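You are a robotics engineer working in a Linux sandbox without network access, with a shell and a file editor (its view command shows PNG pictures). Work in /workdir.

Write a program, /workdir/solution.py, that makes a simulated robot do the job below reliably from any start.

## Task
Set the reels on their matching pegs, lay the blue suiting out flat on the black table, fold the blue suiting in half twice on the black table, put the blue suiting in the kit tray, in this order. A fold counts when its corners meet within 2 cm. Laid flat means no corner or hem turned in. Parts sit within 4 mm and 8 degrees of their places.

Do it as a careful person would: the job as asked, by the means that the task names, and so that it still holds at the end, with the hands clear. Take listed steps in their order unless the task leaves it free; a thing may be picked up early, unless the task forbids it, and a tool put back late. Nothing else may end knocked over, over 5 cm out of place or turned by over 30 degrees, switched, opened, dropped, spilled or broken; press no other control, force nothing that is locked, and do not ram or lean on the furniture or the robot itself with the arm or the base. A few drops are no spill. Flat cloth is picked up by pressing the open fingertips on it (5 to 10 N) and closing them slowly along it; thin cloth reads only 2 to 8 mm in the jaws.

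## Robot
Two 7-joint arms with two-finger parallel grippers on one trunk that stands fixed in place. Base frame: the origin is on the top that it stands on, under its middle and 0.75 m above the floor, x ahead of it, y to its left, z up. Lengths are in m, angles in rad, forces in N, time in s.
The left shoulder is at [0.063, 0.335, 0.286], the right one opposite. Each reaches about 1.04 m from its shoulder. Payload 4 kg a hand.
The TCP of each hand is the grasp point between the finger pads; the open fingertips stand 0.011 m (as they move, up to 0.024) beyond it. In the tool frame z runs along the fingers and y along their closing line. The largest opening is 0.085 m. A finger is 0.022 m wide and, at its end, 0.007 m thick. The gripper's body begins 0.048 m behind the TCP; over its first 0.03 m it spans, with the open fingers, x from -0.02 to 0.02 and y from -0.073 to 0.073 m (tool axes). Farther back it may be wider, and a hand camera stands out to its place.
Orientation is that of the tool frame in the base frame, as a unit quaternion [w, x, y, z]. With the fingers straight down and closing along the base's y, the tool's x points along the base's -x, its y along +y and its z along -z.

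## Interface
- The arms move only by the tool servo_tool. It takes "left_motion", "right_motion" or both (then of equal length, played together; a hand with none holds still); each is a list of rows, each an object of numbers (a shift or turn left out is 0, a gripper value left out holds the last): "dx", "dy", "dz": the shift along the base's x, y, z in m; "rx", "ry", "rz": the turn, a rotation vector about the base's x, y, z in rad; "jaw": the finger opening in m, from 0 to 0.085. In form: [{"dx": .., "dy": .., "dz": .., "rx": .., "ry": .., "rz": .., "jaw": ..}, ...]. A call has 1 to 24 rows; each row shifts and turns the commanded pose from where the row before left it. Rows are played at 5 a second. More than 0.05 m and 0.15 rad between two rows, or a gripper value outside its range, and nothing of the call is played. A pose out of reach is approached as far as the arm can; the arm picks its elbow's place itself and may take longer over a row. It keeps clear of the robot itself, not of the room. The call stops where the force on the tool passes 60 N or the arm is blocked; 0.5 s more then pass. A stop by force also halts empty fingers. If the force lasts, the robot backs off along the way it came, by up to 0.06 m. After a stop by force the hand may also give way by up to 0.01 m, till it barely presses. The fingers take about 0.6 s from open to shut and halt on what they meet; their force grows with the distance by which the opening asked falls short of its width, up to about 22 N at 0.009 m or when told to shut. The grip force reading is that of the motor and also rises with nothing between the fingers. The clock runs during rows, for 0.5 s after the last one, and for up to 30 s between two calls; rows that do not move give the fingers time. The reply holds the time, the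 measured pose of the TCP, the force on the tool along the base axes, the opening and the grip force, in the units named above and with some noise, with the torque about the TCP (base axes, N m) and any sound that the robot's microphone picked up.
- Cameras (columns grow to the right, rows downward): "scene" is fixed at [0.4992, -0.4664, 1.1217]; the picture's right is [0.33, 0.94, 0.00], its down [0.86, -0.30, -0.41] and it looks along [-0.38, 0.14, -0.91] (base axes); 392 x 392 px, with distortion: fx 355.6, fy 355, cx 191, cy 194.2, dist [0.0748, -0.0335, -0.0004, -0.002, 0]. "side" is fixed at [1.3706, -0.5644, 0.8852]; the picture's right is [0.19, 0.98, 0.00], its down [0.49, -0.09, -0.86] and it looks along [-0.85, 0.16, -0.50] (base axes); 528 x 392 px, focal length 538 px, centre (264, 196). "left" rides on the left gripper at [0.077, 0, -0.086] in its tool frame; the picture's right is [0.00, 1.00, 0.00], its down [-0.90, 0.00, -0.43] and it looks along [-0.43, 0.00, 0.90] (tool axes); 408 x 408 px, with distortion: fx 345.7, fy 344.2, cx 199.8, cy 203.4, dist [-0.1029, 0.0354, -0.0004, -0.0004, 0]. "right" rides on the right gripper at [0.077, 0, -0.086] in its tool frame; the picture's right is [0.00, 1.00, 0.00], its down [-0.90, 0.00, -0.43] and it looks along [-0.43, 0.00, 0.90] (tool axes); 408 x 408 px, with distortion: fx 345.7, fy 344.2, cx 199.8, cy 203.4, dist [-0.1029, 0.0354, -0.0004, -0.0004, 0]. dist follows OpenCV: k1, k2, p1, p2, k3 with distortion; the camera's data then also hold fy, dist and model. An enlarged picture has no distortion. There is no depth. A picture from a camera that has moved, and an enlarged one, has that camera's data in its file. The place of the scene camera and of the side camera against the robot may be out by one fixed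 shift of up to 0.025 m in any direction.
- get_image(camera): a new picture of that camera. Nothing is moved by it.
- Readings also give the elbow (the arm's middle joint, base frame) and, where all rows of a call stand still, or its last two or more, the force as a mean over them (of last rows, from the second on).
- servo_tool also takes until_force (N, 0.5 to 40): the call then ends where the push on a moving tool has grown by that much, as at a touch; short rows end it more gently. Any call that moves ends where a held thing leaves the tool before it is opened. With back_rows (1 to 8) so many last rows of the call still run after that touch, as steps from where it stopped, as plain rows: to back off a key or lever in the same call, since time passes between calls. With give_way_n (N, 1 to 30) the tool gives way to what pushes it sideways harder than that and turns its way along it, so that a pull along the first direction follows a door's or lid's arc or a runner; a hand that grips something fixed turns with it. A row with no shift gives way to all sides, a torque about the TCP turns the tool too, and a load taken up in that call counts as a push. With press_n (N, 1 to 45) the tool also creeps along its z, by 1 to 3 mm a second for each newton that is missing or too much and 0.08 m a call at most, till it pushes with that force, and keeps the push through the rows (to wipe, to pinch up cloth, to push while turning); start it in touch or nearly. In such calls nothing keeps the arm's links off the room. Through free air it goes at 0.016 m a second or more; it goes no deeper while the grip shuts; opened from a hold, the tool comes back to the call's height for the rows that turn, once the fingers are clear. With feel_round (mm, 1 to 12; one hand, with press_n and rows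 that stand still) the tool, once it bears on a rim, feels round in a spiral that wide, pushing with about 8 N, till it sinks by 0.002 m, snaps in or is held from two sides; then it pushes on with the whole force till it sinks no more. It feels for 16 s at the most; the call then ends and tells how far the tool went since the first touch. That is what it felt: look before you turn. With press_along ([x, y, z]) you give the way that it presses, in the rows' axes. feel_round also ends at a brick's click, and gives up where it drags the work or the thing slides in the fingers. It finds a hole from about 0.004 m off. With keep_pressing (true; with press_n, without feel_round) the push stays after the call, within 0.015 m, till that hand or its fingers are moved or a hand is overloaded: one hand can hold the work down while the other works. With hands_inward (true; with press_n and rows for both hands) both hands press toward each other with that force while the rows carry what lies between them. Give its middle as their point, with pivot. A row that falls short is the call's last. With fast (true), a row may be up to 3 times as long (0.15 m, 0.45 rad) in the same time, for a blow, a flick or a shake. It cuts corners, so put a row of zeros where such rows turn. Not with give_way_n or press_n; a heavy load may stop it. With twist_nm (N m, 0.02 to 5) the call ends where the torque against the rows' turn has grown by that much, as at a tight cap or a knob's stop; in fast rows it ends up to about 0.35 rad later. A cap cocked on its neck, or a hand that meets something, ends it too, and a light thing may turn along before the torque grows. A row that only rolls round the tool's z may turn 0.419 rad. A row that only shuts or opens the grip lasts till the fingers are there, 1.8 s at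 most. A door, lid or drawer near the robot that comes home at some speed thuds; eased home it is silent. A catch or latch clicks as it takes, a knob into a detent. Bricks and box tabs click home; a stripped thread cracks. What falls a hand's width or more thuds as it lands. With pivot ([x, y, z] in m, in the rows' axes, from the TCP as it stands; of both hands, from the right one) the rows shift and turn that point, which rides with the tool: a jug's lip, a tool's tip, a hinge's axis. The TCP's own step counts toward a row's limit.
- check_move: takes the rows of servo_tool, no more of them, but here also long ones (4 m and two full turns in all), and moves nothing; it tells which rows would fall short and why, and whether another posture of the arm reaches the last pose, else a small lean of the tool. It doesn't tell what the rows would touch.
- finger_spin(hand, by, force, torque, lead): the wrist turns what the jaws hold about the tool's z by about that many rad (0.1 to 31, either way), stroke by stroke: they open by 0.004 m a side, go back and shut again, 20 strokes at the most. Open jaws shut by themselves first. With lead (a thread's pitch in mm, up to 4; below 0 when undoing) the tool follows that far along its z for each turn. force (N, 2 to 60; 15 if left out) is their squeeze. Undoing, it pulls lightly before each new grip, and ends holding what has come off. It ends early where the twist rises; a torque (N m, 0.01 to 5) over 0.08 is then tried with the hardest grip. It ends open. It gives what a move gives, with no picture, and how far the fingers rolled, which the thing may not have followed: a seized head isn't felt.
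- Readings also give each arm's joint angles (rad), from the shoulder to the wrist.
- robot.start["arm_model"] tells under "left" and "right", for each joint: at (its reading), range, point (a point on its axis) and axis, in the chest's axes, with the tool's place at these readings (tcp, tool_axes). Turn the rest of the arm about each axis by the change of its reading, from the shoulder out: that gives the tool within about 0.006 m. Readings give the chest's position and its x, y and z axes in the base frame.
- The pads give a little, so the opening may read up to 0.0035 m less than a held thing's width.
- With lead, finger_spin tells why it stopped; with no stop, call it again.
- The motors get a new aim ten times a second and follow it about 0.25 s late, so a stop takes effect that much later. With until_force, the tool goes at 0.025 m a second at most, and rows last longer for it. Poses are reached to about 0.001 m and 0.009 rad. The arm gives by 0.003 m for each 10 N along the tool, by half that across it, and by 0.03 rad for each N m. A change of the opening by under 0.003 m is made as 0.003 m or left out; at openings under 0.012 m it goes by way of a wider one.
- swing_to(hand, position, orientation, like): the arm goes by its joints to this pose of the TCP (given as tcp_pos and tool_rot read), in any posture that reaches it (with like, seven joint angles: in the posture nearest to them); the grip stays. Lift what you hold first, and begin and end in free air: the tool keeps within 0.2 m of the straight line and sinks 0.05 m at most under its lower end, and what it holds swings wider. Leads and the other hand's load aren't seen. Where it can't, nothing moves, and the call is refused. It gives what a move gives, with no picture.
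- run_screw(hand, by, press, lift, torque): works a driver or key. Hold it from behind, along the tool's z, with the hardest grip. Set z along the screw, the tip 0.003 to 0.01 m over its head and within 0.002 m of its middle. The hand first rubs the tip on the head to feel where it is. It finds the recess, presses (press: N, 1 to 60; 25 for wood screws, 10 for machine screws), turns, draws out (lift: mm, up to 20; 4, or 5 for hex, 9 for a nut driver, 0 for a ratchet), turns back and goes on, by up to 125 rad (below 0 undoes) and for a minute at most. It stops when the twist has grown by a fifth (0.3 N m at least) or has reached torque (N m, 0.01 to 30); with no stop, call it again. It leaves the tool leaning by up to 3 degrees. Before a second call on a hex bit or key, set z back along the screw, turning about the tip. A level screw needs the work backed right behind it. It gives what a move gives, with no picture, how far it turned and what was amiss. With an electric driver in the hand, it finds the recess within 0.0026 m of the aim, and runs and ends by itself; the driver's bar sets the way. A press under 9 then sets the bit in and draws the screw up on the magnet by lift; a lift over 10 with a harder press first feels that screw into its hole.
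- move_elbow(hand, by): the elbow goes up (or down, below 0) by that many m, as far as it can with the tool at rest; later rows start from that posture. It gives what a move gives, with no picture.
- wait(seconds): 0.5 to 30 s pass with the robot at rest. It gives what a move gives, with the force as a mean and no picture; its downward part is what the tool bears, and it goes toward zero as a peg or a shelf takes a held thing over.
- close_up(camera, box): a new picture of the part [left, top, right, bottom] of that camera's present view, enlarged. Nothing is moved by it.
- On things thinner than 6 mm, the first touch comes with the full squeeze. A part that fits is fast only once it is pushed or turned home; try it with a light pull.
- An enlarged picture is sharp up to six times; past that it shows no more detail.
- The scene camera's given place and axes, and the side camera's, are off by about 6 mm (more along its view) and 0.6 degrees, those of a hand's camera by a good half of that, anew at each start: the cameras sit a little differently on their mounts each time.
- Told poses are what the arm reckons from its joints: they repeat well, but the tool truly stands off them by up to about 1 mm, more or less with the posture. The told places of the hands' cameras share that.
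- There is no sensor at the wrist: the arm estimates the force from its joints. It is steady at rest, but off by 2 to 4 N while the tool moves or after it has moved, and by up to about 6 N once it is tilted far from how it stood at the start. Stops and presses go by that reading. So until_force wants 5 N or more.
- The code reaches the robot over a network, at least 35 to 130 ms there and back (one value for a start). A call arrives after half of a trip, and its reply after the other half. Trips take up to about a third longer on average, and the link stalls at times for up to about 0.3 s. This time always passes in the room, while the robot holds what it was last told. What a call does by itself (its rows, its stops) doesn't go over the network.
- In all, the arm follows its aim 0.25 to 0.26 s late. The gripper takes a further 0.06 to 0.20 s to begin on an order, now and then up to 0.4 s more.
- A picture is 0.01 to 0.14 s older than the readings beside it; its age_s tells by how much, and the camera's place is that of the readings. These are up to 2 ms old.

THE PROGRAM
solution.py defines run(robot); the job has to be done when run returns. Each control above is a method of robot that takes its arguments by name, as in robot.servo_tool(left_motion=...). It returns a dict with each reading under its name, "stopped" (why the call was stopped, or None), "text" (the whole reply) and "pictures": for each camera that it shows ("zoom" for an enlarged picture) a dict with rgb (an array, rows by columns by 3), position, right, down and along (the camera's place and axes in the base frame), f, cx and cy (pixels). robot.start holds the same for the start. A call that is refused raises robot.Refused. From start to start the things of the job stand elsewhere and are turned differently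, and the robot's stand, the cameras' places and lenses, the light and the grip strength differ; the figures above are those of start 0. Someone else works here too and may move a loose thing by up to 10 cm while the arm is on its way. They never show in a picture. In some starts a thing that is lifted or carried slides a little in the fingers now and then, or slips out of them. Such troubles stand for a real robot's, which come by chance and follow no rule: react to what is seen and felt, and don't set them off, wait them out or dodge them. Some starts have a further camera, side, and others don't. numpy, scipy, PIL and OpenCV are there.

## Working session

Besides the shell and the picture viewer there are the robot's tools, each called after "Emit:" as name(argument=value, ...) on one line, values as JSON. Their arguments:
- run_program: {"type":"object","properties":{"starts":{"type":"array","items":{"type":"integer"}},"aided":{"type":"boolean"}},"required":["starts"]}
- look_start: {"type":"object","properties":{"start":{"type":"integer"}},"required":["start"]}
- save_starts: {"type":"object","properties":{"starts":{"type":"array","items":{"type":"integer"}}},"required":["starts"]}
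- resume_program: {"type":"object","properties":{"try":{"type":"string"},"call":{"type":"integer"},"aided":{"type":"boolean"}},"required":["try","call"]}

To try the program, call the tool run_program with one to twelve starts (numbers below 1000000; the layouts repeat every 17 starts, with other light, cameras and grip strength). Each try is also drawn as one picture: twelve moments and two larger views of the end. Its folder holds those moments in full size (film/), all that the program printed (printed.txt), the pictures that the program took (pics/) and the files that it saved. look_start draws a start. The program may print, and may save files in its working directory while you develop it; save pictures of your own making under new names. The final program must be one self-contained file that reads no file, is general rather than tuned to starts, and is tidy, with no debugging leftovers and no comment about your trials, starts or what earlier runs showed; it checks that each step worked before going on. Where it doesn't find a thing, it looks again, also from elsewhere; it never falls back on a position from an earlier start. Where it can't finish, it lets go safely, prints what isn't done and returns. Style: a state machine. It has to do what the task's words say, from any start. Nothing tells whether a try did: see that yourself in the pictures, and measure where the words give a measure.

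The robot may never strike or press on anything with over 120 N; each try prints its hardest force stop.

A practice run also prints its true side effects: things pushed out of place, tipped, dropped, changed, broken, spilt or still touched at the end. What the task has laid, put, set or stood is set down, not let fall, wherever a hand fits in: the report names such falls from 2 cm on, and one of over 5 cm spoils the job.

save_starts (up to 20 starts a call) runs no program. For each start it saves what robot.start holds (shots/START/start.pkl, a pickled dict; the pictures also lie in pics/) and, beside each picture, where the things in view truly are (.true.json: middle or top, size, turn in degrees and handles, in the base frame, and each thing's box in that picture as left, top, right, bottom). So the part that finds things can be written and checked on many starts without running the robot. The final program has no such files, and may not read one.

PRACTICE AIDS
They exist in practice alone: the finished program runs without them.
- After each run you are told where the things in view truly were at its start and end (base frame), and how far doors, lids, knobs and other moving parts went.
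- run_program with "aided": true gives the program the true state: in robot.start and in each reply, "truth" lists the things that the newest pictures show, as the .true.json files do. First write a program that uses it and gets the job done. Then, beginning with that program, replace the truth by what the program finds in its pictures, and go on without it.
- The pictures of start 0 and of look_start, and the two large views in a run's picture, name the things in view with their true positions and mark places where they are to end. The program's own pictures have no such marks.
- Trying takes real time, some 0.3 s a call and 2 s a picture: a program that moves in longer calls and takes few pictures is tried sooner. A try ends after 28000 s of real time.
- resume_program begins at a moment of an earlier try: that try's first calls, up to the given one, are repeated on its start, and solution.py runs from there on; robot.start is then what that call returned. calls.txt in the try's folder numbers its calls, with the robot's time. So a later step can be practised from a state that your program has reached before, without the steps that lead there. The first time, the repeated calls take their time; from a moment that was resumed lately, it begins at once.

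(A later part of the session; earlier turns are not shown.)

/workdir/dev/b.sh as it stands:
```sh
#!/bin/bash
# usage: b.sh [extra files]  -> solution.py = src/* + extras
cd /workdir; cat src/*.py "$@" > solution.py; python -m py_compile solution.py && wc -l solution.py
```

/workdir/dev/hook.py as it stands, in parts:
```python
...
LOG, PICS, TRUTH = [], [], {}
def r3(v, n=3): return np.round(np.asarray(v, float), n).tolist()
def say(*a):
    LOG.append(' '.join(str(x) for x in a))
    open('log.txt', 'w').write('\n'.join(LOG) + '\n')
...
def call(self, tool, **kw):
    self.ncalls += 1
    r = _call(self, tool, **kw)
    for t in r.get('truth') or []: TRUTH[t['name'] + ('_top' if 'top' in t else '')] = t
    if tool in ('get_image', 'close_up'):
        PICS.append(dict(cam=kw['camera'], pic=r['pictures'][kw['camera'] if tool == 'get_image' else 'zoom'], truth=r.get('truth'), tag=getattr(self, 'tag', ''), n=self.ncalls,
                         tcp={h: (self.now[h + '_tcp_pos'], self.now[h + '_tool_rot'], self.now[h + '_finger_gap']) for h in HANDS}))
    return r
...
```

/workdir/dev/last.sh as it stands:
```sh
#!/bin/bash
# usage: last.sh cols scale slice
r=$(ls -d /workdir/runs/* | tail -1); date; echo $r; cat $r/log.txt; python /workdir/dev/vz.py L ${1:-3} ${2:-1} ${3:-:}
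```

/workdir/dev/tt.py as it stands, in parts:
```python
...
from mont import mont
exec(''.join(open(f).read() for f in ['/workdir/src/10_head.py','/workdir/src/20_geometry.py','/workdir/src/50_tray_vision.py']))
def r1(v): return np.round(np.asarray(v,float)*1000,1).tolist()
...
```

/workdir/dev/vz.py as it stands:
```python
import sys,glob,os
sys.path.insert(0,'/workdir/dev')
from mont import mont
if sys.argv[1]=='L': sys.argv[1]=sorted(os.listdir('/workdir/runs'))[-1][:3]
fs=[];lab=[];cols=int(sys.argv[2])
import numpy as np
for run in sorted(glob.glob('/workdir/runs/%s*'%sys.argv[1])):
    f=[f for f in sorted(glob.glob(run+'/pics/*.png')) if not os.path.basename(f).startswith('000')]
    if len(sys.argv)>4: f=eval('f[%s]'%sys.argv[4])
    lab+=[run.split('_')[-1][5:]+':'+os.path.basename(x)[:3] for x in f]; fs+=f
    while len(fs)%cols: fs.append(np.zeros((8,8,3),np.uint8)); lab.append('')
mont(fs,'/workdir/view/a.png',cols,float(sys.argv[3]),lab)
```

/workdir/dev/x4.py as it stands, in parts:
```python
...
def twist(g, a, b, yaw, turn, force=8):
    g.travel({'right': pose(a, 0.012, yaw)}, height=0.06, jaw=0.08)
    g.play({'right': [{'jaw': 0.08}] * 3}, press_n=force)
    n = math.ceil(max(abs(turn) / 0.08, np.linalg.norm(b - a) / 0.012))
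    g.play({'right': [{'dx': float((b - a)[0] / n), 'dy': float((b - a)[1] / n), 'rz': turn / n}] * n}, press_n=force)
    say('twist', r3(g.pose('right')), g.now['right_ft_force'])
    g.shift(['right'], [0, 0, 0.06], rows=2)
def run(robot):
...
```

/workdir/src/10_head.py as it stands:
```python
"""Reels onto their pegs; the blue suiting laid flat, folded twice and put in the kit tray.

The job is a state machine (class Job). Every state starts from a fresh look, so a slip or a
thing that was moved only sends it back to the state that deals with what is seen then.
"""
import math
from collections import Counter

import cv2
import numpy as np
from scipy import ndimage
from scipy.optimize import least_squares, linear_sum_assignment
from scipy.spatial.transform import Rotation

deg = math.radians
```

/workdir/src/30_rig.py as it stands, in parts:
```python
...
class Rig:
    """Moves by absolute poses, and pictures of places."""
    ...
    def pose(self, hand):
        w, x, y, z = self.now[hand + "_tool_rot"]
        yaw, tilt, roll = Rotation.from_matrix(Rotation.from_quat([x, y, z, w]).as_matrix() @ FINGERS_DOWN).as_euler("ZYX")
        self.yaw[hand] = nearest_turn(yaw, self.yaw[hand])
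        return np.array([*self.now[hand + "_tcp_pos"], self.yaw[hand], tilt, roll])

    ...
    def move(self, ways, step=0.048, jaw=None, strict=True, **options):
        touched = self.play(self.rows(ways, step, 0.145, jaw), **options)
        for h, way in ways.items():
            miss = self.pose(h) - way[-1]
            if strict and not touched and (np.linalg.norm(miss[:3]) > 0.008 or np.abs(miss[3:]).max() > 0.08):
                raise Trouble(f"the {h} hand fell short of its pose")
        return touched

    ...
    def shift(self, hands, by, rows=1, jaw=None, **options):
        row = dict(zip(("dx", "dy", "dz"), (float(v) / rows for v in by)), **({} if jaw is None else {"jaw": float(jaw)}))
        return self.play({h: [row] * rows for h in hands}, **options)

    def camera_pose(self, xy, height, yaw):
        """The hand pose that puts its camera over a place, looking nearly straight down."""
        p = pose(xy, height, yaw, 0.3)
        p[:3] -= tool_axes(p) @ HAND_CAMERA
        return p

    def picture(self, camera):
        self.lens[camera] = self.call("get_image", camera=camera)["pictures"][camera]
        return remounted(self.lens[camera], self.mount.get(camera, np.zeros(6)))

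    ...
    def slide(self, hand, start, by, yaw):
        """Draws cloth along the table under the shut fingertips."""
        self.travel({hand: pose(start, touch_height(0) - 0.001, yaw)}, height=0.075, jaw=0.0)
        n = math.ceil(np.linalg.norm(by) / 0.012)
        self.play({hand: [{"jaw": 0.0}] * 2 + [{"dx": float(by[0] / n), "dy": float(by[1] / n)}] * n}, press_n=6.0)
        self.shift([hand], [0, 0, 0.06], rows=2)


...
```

View /workdir/view/a.png

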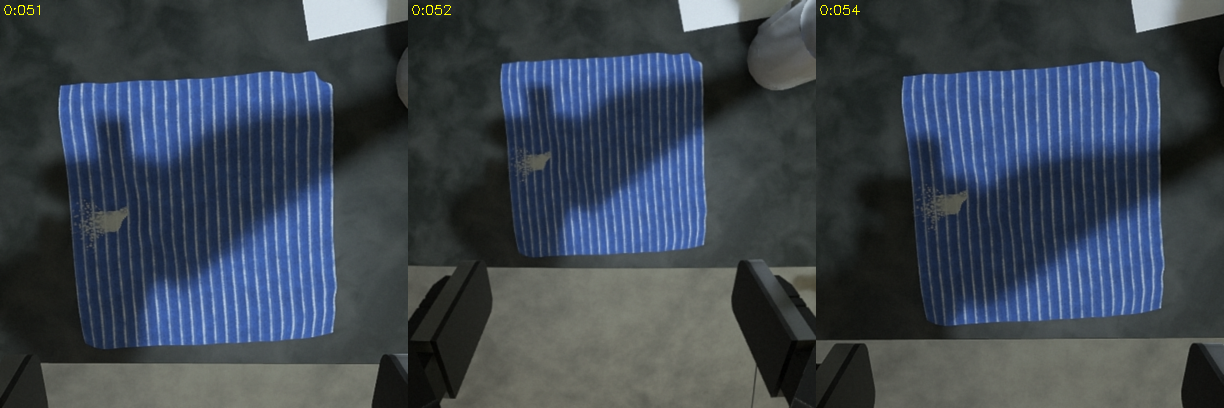

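```bash
cd /workdir; python - <<'E'
s=open('src/30_rig.py').read()
s=s.replace('''    def camera_pose(self''','''    def rise(self, hands, z):
        """Lifts hands that are to hold nothing, whatever leaves the fingers on the way."""
        for _ in range(4):
            low = {h: [np.r_[self.pose(h)[:2], z, self.pose(h)[3:]]] for h in hands if self.pose(h)[2] < z - 0.01}
            if low:
                with suppress(Trouble):
                    self.move(low, step=0.03)

    def camera_pose(self''')
s=s.replace("        self.shift([hand], [0, 0, 0.06], rows=2)\n","        self.rise([hand], 0.08)\n")
open('src/30_rig.py','w').write(s)
s=open('src/10_head.py').read()
s=s.replace('import Counter\n','import Counter\nfrom contextlib import suppress\n')
open('src/10_head.py','w').write(s)
E
sed -i "s/g.shift(\['right'\], \[0, 0, 0.06\], rows=2)/g.rise(['right'], 0.08)/" dev/x4.py; dev/b.sh dev/hook.py dev/x4.py
```

```text
906 solution.py
```

Emit:
resume_program(try="runs/013_start0", call=37, aided=true)

```text
start 0: the program ran to its end; ended at 152 s after 46 calls; force stops 0; side effects: suiting blue is still touched; picture: runs/028_start0/film.png
truly, at the start (base frame, m): kit tray middle [0.19, -0.056, 0.02], turned -4.0 degrees; cream thread reel middle [0.235, -0.129, 0.031], turned -4.0 degrees; teal thread reel middle [0.131, -0.114, 0.031], turned -4.0 degrees; orange thread reel middle [0.149, -0.033, 0.031], turned -4.0 degrees; purple thread reel middle [0.246, -0.048, 0.031], turned -4.0 degrees; blue suiting middle [0.043, -0.79, 0.013], its own corners [[-0.052, -0.8, 0.0], [-0.028, -0.708, 0.0], [0.006, -0.696, 0.003], [0.137, -0.892, 0.0]], 33% lying open; black table top [-0.057, -0.129, 0.0], turned 90.0 degrees;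 kit tray top [0.188, -0.086, 0.005], turned -4.0 degrees
truly, at the end (base frame, m): kit tray middle [0.19, -0.056, 0.02], turned -4.0 degrees; cream thread reel middle [0.235, -0.129, 0.031], turned -4.0 degrees; teal thread reel middle [0.131, -0.114, 0.031], turned -4.0 degrees; orange thread reel middle [0.149, -0.033, 0.031], turned -4.0 degrees; purple thread reel middle [0.246, -0.048, 0.031], turned -4.0 degrees; blue suiting middle [0.218, -0.638, 0.187], its own corners [[0.215, -0.77, 0.041], [0.227, -0.499, 0.058], [0.229, -0.513, 0.265], [0.218, -0.803, 0.266]], 7% lying open; black table top [-0.057, -0.129, 0.0], turned 90.0 degrees; kit tray top [0.188, -0.086, 0.005], turned -4.0 degrees
```

```bash
cd /workdir; dev/last.sh 3 1 '-3:'
```

```text
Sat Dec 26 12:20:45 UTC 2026
/workdir/runs/028_start0
look [[0.073, -0.733, 0.0], [0.07, -0.459, 0.0], [0.342, -0.43, 0.001], [0.355, -0.715, 0.0]] 0.97 0.009 78.4
twist [0.211, -0.613, 0.013, 2.092, 0.006, -0.006] [1.3, 2.4, 8.6]
look [[0.34, -0.767, 0.0], [0.071, -0.727, 0.0], [0.077, -0.466, 0.001], [0.361, -0.486, 0.0]] 0.95 0.011 93.6
twist [0.204, -0.61, 0.014, 0.528, 0.002, 0.001] [2.4, -0.1, 6.8]
look [[0.187, -0.787, 0.0], [0.043, -0.549, 0.0], [0.25, -0.437, 0.001], [0.366, -0.698, 0.0]] 0.79 0.019 108.1
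[0.002, 0.0016] 127.5
0.2 [2.7, 1.5, -2.6] [0.3, 0.7, -0.2] 0.0016 0.0016
0.21 [2.7, 1.4, -2.5] [1.5, 1.8, 0.1] 0.0016 0.0016
0.22 [2.7, 1.5, -2.6] [1.5, 2.0, -1.1] 0.0016 0.0016
0.23 [2.8, 1.4, -2.7] [1.3, 1.5, 0.9] 0.0016 0.0016
0.24 [2.6, 1.4, -2.6] [1.7, 2.0, 0.9] 0.0016 0.0016
0.25 [2.6, 1.5, -2.6] [1.0, 2.1, 0.5] 0.0016 0.0016
0.26 [2.7, 1.3, -2.7] [1.0, 1.7, -0.4] 0.0016 0.0016
0.266 [2.8, -2.6, -2.8] [0.2, 5.4, 0.8] 0.0016 0.002
0.272 [3.1, -8.6, -2.8] [1.1, 10.9, 0.2] 0.0016 0.0016
0.276 [4.0, -14.8, -3.1] [1.6, 18.4, 0.2] 0.0016 0.0016
0.28 [3.8, -22.3, -3.2] [-0.2, 25.5, 3.6] 0.0016 0.0016
0.286 [3.9, -26.7, -3.0] [0.1, 30.1, 0.7] 0.0016 0.0016
```

View /workdir/view/a.png

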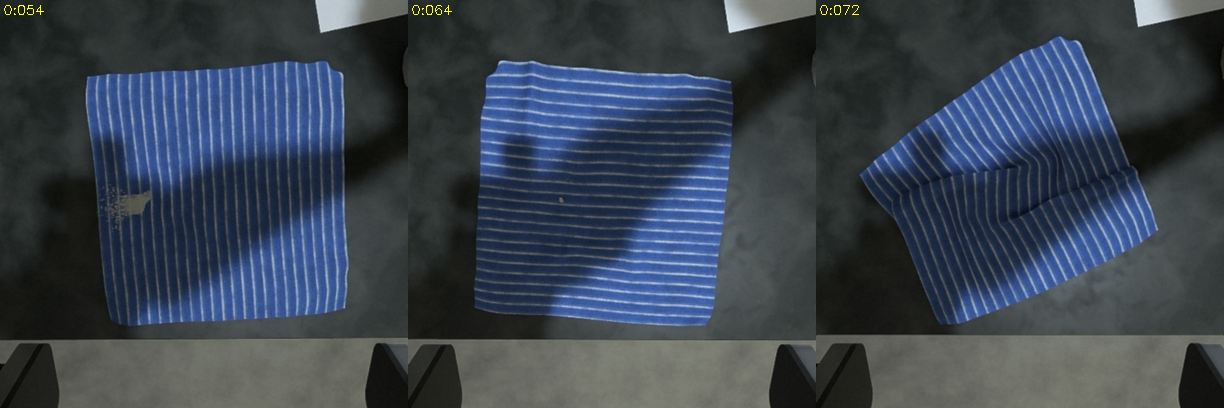

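```bash
cd /workdir
cat > dev/x5.py <<'E'
def C_(): return np.array(TRUTH['blue suiting']['own_corners'])
def run(robot):
    g = Rig(robot)
    for k in range(7):
        g.picture('side'); C = C_(); say(r3(C), g.now['time'])
        back = C[np.argsort(-C[:, 2] * 5 + C[:, 0])[:2]].mean(0)
        if back[2] < -0.02: break
        by = 0.085 if k == 0 else 0.02
        start = np.array([0.35 - by, back[1]])
        g.slide('right', start, [by, 0], deg(0))
        g.call('wait', seconds=1.5)
E
dev/b.sh dev/hook.py dev/x5.py
```

```text
883 solution.py
```

Emit:
resume_program(try="runs/013_start0", call=37, aided=true)

```text
start 0: the program ran to its end; ended at 124 s after 35 calls; force stops 0; side effects: none; picture: runs/029_start0/film.png
truly, at the start (base frame, m): kit tray middle [0.19, -0.056, 0.02], turned -4.0 degrees; cream thread reel middle [0.235, -0.129, 0.031], turned -4.0 degrees; teal thread reel middle [0.131, -0.114, 0.031], turned -4.0 degrees; orange thread reel middle [0.149, -0.033, 0.031], turned -4.0 degrees; purple thread reel middle [0.246, -0.048, 0.031], turned -4.0 degrees; blue suiting middle [0.043, -0.79, 0.013], its own corners [[-0.052, -0.8, 0.0], [-0.028, -0.708, 0.0], [0.006, -0.696, 0.003], [0.137, -0.892, 0.0]], 33% lying open; black table top [-0.057, -0.129, 0.0], turned 90.0 degrees; kit tray top [0.188, -0.086, 0.005], turned -4.0 degrees
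truly, at the end (base frame, m): kit tray middle [0.19, -0.056, 0.02], turned -4.0 degrees; cream thread reel middle [0.235, -0.129, 0.031], turned -4.0 degrees; teal thread reel middle [0.131, -0.114, 0.031], turned -4.0 degrees; orange thread reel middle [0.149, -0.033, 0.031], turned -4.0 degrees; purple thread reel middle [0.246, -0.048, 0.031], turned -4.0 degrees; blue suiting middle [0.362, -0.588, -0.064], its own corners [[0.28, -0.733, 0.0], [0.286, -0.45, 0.0], [0.389, -0.448, -0.189], [0.376, -0.727, -0.185]], 38% lying open; black table top [-0.057, -0.129, 0.0], turned 90.0 degrees; kit tray top [0.188, -0.086, 0.005], turned -4.0 degrees
```

```bash
cd /workdir; dev/last.sh 3 1 '-3:'
```

```text
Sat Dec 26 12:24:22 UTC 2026
/workdir/runs/029_start0
[[0.073, -0.733, 0.0], [0.07, -0.459, 0.0], [0.342, -0.43, 0.001], [0.355, -0.715, 0.0]] 76.8
[[0.157, -0.736, 0.0], [0.14, -0.458, 0.0], [0.389, -0.429, -0.037], [0.382, -0.711, -0.057]] 86.2
[[0.178, -0.738, 0.0], [0.156, -0.46, 0.0], [0.388, -0.427, -0.054], [0.378, -0.707, -0.079]] 92.5
[[0.196, -0.739, 0.0], [0.177, -0.46, 0.0], [0.391, -0.431, -0.077], [0.376, -0.711, -0.097]] 98.8
[[0.215, -0.738, 0.0], [0.197, -0.459, 0.0], [0.39, -0.433, -0.097], [0.379, -0.713, -0.115]] 105.1
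[[0.236, -0.733, 0.0], [0.24, -0.451, 0.0], [0.385, -0.447, -0.143], [0.375, -0.725, -0.14]] 111.3
[[0.252, -0.731, 0.0], [0.255, -0.453, 0.0], [0.385, -0.446, -0.158], [0.374, -0.727, -0.156]] 117.5
```

```bash
cd /workdir && ls src dev && wc -l src/*
```

```text
dev:
b.sh
e1.py
e10.py
e11.py
e12.py
e13.py
e14.py
e15.py
e16.py
e17.py
e18.py
e19.py
e2.py
e3.py
e4.py
e5.py
e6.py
e7.py
e8.py
e9.py
hook.py
last.sh
lib0.py
mont.py
te.py
tt.py
tv.py
vr.py
vz.py
x1.py
x2.py
x3.py
x4.py
x5.py

src:
10_head.py
20_geometry.py
30_rig.py
40_cloth_vision.py
50_tray_vision.py
60_reels.py
90_job.py
   17 src/10_head.py
  116 src/20_geometry.py
  177 src/30_rig.py
  137 src/40_cloth_vision.py
  213 src/50_tray_vision.py
  145 src/60_reels.py
   39 src/90_job.py
  844 total
```

```bash
cd /workdir && cat src/10_head.py src/20_geometry.py src/30_rig.py
```

```text
"""Reels onto their pegs; the blue suiting laid flat, folded twice and put in the kit tray.

The job is a state machine (class Job). Every state starts from a fresh look, so a slip or a
thing that was moved only sends it back to the state that deals with what is seen then.
"""
import math
from collections import Counter
from contextlib import suppress

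import cv2
import numpy as np
from scipy import ndimage
from scipy.optimize import least_squares, linear_sum_assignment
from scipy.spatial.transform import Rotation

deg = math.radians


# ---------------------------------------------------------------- geometry and cameras

FINGERS_DOWN = np.diag([-1.0, 1.0, -1.0])


def unit(v):
    return np.asarray(v, float) / max(np.linalg.norm(v), 1e-9)


def heading(angle):
    return np.array([math.cos(angle), math.sin(angle)])


def bearing(v):
    return math.atan2(v[1], v[0])


def left_of(v):
    return np.array([-v[1], v[0]])


def nearest_turn(angle, to, period=2 * math.pi):
    """The angle, give or take whole periods, that lies nearest to another."""
    return to + (angle - to + period / 2) % period - period / 2


def ramp(x, zero, one):
    return np.clip((x - zero) / (one - zero), 0.0, 1.0)


def pose(xy, z, yaw, tilt=0.0, roll=0.0):
    """A hand pose. The jaws close across yaw, tilt leans the wrist toward yaw, and roll leans it
    toward the right of yaw."""
    return np.array([xy[0], xy[1], z, yaw, tilt, roll], float)


def tool_axes(p):
    return Rotation.from_euler("ZYX", p[3:]).as_matrix() @ FINGERS_DOWN


def project(picture, points):
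    """Pixels at which a picture shows points of the base frame."""
    d = np.asarray(points, float) - picture["position"]
    depth = np.maximum(d @ picture["along"], 1e-3)
    x, y = d @ picture["right"] / depth, d @ picture["down"] / depth
    if picture.get("dist") is not None:
        k1, k2, p1, p2, k3 = picture["dist"]
        r2 = np.minimum(x * x + y * y, 1.0)
        k = 1 + r2 * (k1 + r2 * (k2 + r2 * k3))
        x, y = x * k + 2 * p1 * x * y + p2 * (r2 + 2 * x * x), y * k + p1 * (r2 + 2 * y * y) + 2 * p2 * x * y
    return np.stack([picture["f"] * x + picture["cx"], picture.get("fy", picture["f"]) * y + picture["cy"]], -1)


def on_level(picture, pixels, z):
    """Where the sight lines of pixels meet the level z."""
    pixels = np.asarray(pixels, float)
    camera = np.array([[picture["f"], 0, picture["cx"]], [0, picture.get("fy", picture["f"]), picture["cy"]], [0, 0, 1]])
    dist = np.array(picture["dist"] if picture.get("dist") is not None else [0.0] * 5, float)
    flat = cv2.undistortPoints(pixels.reshape(-1, 1, 2), camera, dist).reshape(pixels.shape)
    rays = flat[..., :1] * picture["right"] + flat[..., 1:] * picture["down"] + picture["along"]
    origin = np.asarray(picture["position"], float)
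    return origin[:2] + rays[..., :2] * (z - origin[2]) / rays[..., 2:]


def remounted(picture, mount):
    """A picture with its camera shifted and turned, in its own axes, by these six numbers."""
    axes = np.array([picture["right"], picture["down"], picture["along"]], float).T
    right, down, along = (axes @ Rotation.from_rotvec(mount[3:]).as_matrix()).T
    return {**picture, "position": picture["position"] + axes @ mount[:3], "right": right, "down": down, "along": along}


class TopView:
    """A picture redrawn on a level plane: rows run along x, columns along y."""

    def __init__(self, picture, centre, size, z=0.0, step=0.001):
        self.step, self.origin = step, np.asarray(centre, float)[:2] - size / 2
        ticks = np.arange(int(size / step)) * step
        self.x, self.y = np.meshgrid(self.origin[0] + ticks, self.origin[1] + ticks, indexing="ij")
        u, v = np.moveaxis(project(picture, np.dstack([self.x, self.y, np.full_like(self.x, z)])), -1, 0).astype(np.float32)
        rgb = np.asarray(picture["rgb"], np.float32)
        self.seen = (u >= 0) & (v >= 0) & (u <= rgb.shape[1] - 1) & (v <= rgb.shape[0] - 1)
        self.rgb = cv2.remap(rgb, u, v, cv2.INTER_LINEAR, borderMode=cv2.BORDER_REPLICATE)

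    def points(self, cells):
        return self.origin + np.asarray(cells, float) * self.step

    def sample(self, field, points):
        cells = (np.asarray(points, float) - self.origin) / self.step
        return ndimage.map_coordinates(field, np.moveaxis(cells, -1, 0), order=1, mode="nearest")


def blur(image, sigma):
    return cv2.GaussianBlur(np.asarray(image, np.float32), (0, 0), sigma)


def disc(radius):
    return cv2.getStructuringElement(cv2.MORPH_ELLIPSE, (2 * radius + 1, 2 * radius + 1))


def closed(mask, radius):
    return cv2.morphologyEx(mask.astype(np.uint8), cv2.MORPH_CLOSE, disc(radius)) > 0


def opened(mask, radius):
    return cv2.morphologyEx(mask.astype(np.uint8), cv2.MORPH_OPEN, disc(radius)) > 0


def grown(mask, radius):
    return cv2.dilate(mask.astype(np.uint8), disc(radius)) > 0


def largest(mask):
    labels, count = ndimage.label(mask)
    return labels == 1 + np.argmax(np.bincount(labels.ravel())[1:]) if count else mask


# ---------------------------------------------------------------- the robot

HANDS = ("left", "right")
HAND_CAMERA = np.array([0.077, 0.0, -0.086])  # in the tool frame
CAMERA_SQUINT = 0.444  # between a hand camera's view and its fingers
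HAND_LENGTH = 0.307  # wrist to TCP
ARM_LENGTH = 0.72  # shoulder to wrist
ONE_PLY = 0.001  # the least opening that tells of cloth in the jaws


class Trouble(Exception):
    """A step didn't go as planned; the job lets go and looks again."""


class Rig:
    """Moves by absolute poses, and pictures of places."""

    def __init__(self, robot):
        self.robot, self.now = robot, dict(robot.start)
        chest, axes = np.array(self.now["chest position"]), np.array(self.now["chest axes"])
        self.shoulder = {h: chest + np.array(self.now["arm_model"][h]["point"][1]) @ axes for h in HANDS}
        self.base = {h: (chest + np.array(self.now["arm_model"][h]["point"][0]) @ axes)[:2] for h in HANDS}
        self.yaw = {h: self.easy_yaw(h, self.now[h + "_tcp_pos"]) for h in HANDS}
        self.lens, self.mount = {}, {h: np.zeros(6) for h in HANDS}

    def call(self, tool, **arguments):
        try:
            reply = getattr(self.robot, tool)(**arguments)
        except self.robot.Refused as refusal:
            raise Trouble(f"{tool} was refused: {refusal}") from None
        self.now.update(reply)
        return reply

    def gap(self, hand):
        return self.now[hand + "_finger_gap"]

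    def pose(self, hand):
        w, x, y, z = self.now[hand + "_tool_rot"]
        yaw, tilt, roll = Rotation.from_matrix(Rotation.from_quat([x, y, z, w]).as_matrix() @ FINGERS_DOWN).as_euler("ZYX")
        self.yaw[hand] = nearest_turn(yaw, self.yaw[hand])
        return np.array([*self.now[hand + "_tcp_pos"], self.yaw[hand], tilt, roll])

    def easy_yaw(self, hand, xy):
        """The yaw at which the wrist is in the middle of its range."""
        return bearing(np.asarray(xy[:2]) - self.base[hand]) + math.pi

    def play(self, rows, **options):
        """Plays {hand: rows}. Tells whether a touch that was asked for ended it."""
        for k in range(0, max(map(len, rows.values())), 24):
            stopped = self.call("servo_tool", **{h + "_motion": r[k:k + 24] for h, r in rows.items()}, **options)["stopped"]
            for hand in rows:
                self.pose(hand)
            if stopped and "until_force" in options and "left the tool" not in stopped:
                return True
            if stopped:
                raise Trouble(stopped)
        return False

    def rows(self, ways, step, turn, jaw):
        """Rows that take the hands together through {hand: poses}."""
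        tracks = {h: [self.pose(h)] for h in ways}
        for targets in zip(*ways.values()):
            spans = [(tracks[h][-1], np.asarray(t, float)) for h, t in zip(ways, targets)]
            n = max(max(np.linalg.norm((b - a)[:3]) / step, np.abs(b - a)[3:].sum() / turn) for a, b in spans)
            for h, (a, b) in zip(ways, spans):
                tracks[h] += list(np.linspace(a, b, max(1, math.ceil(n)) + 1)[1:])
        rows = {h: [] for h in ways}
        for h, track in tracks.items():
            for a, b in zip(track, track[1:]):
                spin = Rotation.from_matrix(tool_axes(b) @ tool_axes(a).T).as_rotvec()
                row = dict(zip(("dx", "dy", "dz", "rx", "ry", "rz"), map(float, [*(b - a)[:3], *spin])))
                rows[h].append(row if jaw is None else {**row, "jaw": float(jaw)})
        return rows

    def move(self, ways, step=0.048, jaw=None, strict=True, **options):
        touched = self.play(self.rows(ways, step, 0.145, jaw), **options)
        for h, way in ways.items():
            miss = self.pose(h) - way[-1]
            if strict and not touched and (np.linalg.norm(miss[:3]) > 0.008 or np.abs(miss[3:]).max() > 0.08):
                raise Trouble(f"the {h} hand fell short of its pose")
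        return touched

    def reaches(self, ways, jaw=None):
        rows = self.rows(ways, 0.5, 1.2, jaw)
        return "every row is in reach" in self.call("check_move", **{h + "_motion": r for h, r in rows.items()})["text"]

    def trim(self, hand, target):
        """Takes out the millimetre that a move may leave."""
        miss = target[:3] - self.pose(hand)[:3]
        if np.linalg.norm(miss) > 0.0005:
            self.shift([hand], miss)

    def route(self, hand, target, height):
        """Poses that lead up to a height, round the arm's own base, and down to the target."""
        start = self.pose(hand)
        a, b = start[:2] - self.base[hand], target[:2] - self.base[hand]
        way = [np.r_[start[:2], max(start[2], height), start[3:]], np.r_[target[:2], max(target[2], height), target[3:]]]
        way = list(np.linspace(*way, 4))
        for p, s in zip(way, np.linspace(0, 1, 4)):
            radius = np.linalg.norm(a) * (1 - s) + np.linalg.norm(b) * s
            p[:2] = self.base[hand] + radius * heading(bearing(a) * (1 - s) + bearing(b) * s)
        return way + [target]

    def travel(self, targets, height=0.09, **options):
        self.move({h: self.route(h, t, height) for h, t in targets.items()}, **options)

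    def shift(self, hands, by, rows=1, jaw=None, **options):
        row = dict(zip(("dx", "dy", "dz"), (float(v) / rows for v in by)), **({} if jaw is None else {"jaw": float(jaw)}))
        return self.play({h: [row] * rows for h in hands}, **options)

    def rise(self, hands, z):
        """Lifts hands that are to hold nothing, whatever leaves the fingers on the way."""
        for _ in range(4):
            low = {h: [np.r_[self.pose(h)[:2], z, self.pose(h)[3:]]] for h in hands if self.pose(h)[2] < z - 0.01}
            if low:
                with suppress(Trouble):
                    self.move(low, step=0.03)

    def camera_pose(self, xy, height, yaw):
        """The hand pose that puts its camera over a place, looking nearly straight down."""
        p = pose(xy, height, yaw, 0.3)
        p[:3] -= tool_axes(p) @ HAND_CAMERA
        return p

    def picture(self, camera):
        self.lens[camera] = self.call("get_image", camera=camera)["pictures"][camera]
        return remounted(self.lens[camera], self.mount.get(camera, np.zeros(6)))

    def close_up(self, hand, point, size):
        """An enlarged picture of a square of that size around a point."""
        lens = self.lens.get(hand) or self.robot.start.get("pictures", {}).get(hand) or self.picture(hand)
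        p = self.pose(hand)
        axes = tool_axes(p)
        s, c = math.sin(CAMERA_SQUINT), math.cos(CAMERA_SQUINT)
        lens = {**lens, "position": p[:3] + axes @ HAND_CAMERA, "right": axes[:, 1], "down": axes @ [-c, 0, -s], "along": axes @ [-s, 0, c]}
        side = min(lens["rgb"].shape[:2])
        half = min(side / 2, 0.5 * size * lens["f"] / ((np.asarray(point) - lens["position"]) @ lens["along"]))
        u, v = np.clip(project(lens, point), half, side - half)
        box = [int(u - half), int(v - half), int(u + half), int(v + half)]
        return remounted(self.call("close_up", camera=hand, box=box)["pictures"]["zoom"], self.mount[hand])

    def pinch(self, targets, opening, creep=(0.0, 0.0), force=7.0):
        """Presses the open fingertips on the table at {hand: pose}, closes them slowly while the
        hand creeps on by that much, and lifts a little. Tells the openings that are left."""
        level = {h: np.r_[t[:2], touch_height(t[4]) - 0.003, t[3:]] for h, t in targets.items()}
        self.travel(level, height=0.075, jaw=opening)
        press = {"press_n": force, "press_along": [0, 0, -1]}
        self.play({h: [{"jaw": opening}] * 3 for h in targets}, **press)
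        n = math.ceil(opening / 0.0048)
        rows = [{"jaw": float(j), "dx": float(creep[0] / n), "dy": float(creep[1] / n), "rz": 0.001 * (-1) ** k}
                for k, j in enumerate(np.linspace(opening, 0, n + 1)[1:])]
        self.play({h: rows + [{"rz": 0.001}] for h in targets}, **press)
        self.shift(targets, [0, 0, 0.014], rows=2)
        gaps = [self.gap(h) for h in targets]
        if min(gaps) < ONE_PLY:
            raise Trouble("the pinch took no cloth")
        return gaps

    def let_go(self, hands, away):
        """Opens low over the table, and leaves the way the cloth was laid."""
        dx, dy = (float(v) for v in away)
        rows = [{"jaw": 0.028}, {"dx": dx, "dy": dy, "dz": 0.004}, {"dx": dx, "dy": dy, "dz": 0.02}, {"dz": 0.045}]
        self.play({h: rows for h in hands})

    def slide(self, hand, start, by, yaw):
        """Draws cloth along the table under the shut fingertips."""
        self.travel({hand: pose(start, touch_height(0) - 0.001, yaw)}, height=0.075, jaw=0.0)
        n = math.ceil(np.linalg.norm(by) / 0.012)
        self.play({hand: [{"jaw": 0.0}] * 2 + [{"dx": float(by[0] / n), "dy": float(by[1] / n)}] * n}, press_n=6.0)
        self.rise([hand], 0.08)


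def touch_height(tilt):
    """The TCP's height when the shut fingertips touch the table."""
    return 0.0245 * math.cos(tilt) + 0.011 * abs(math.sin(tilt))
```

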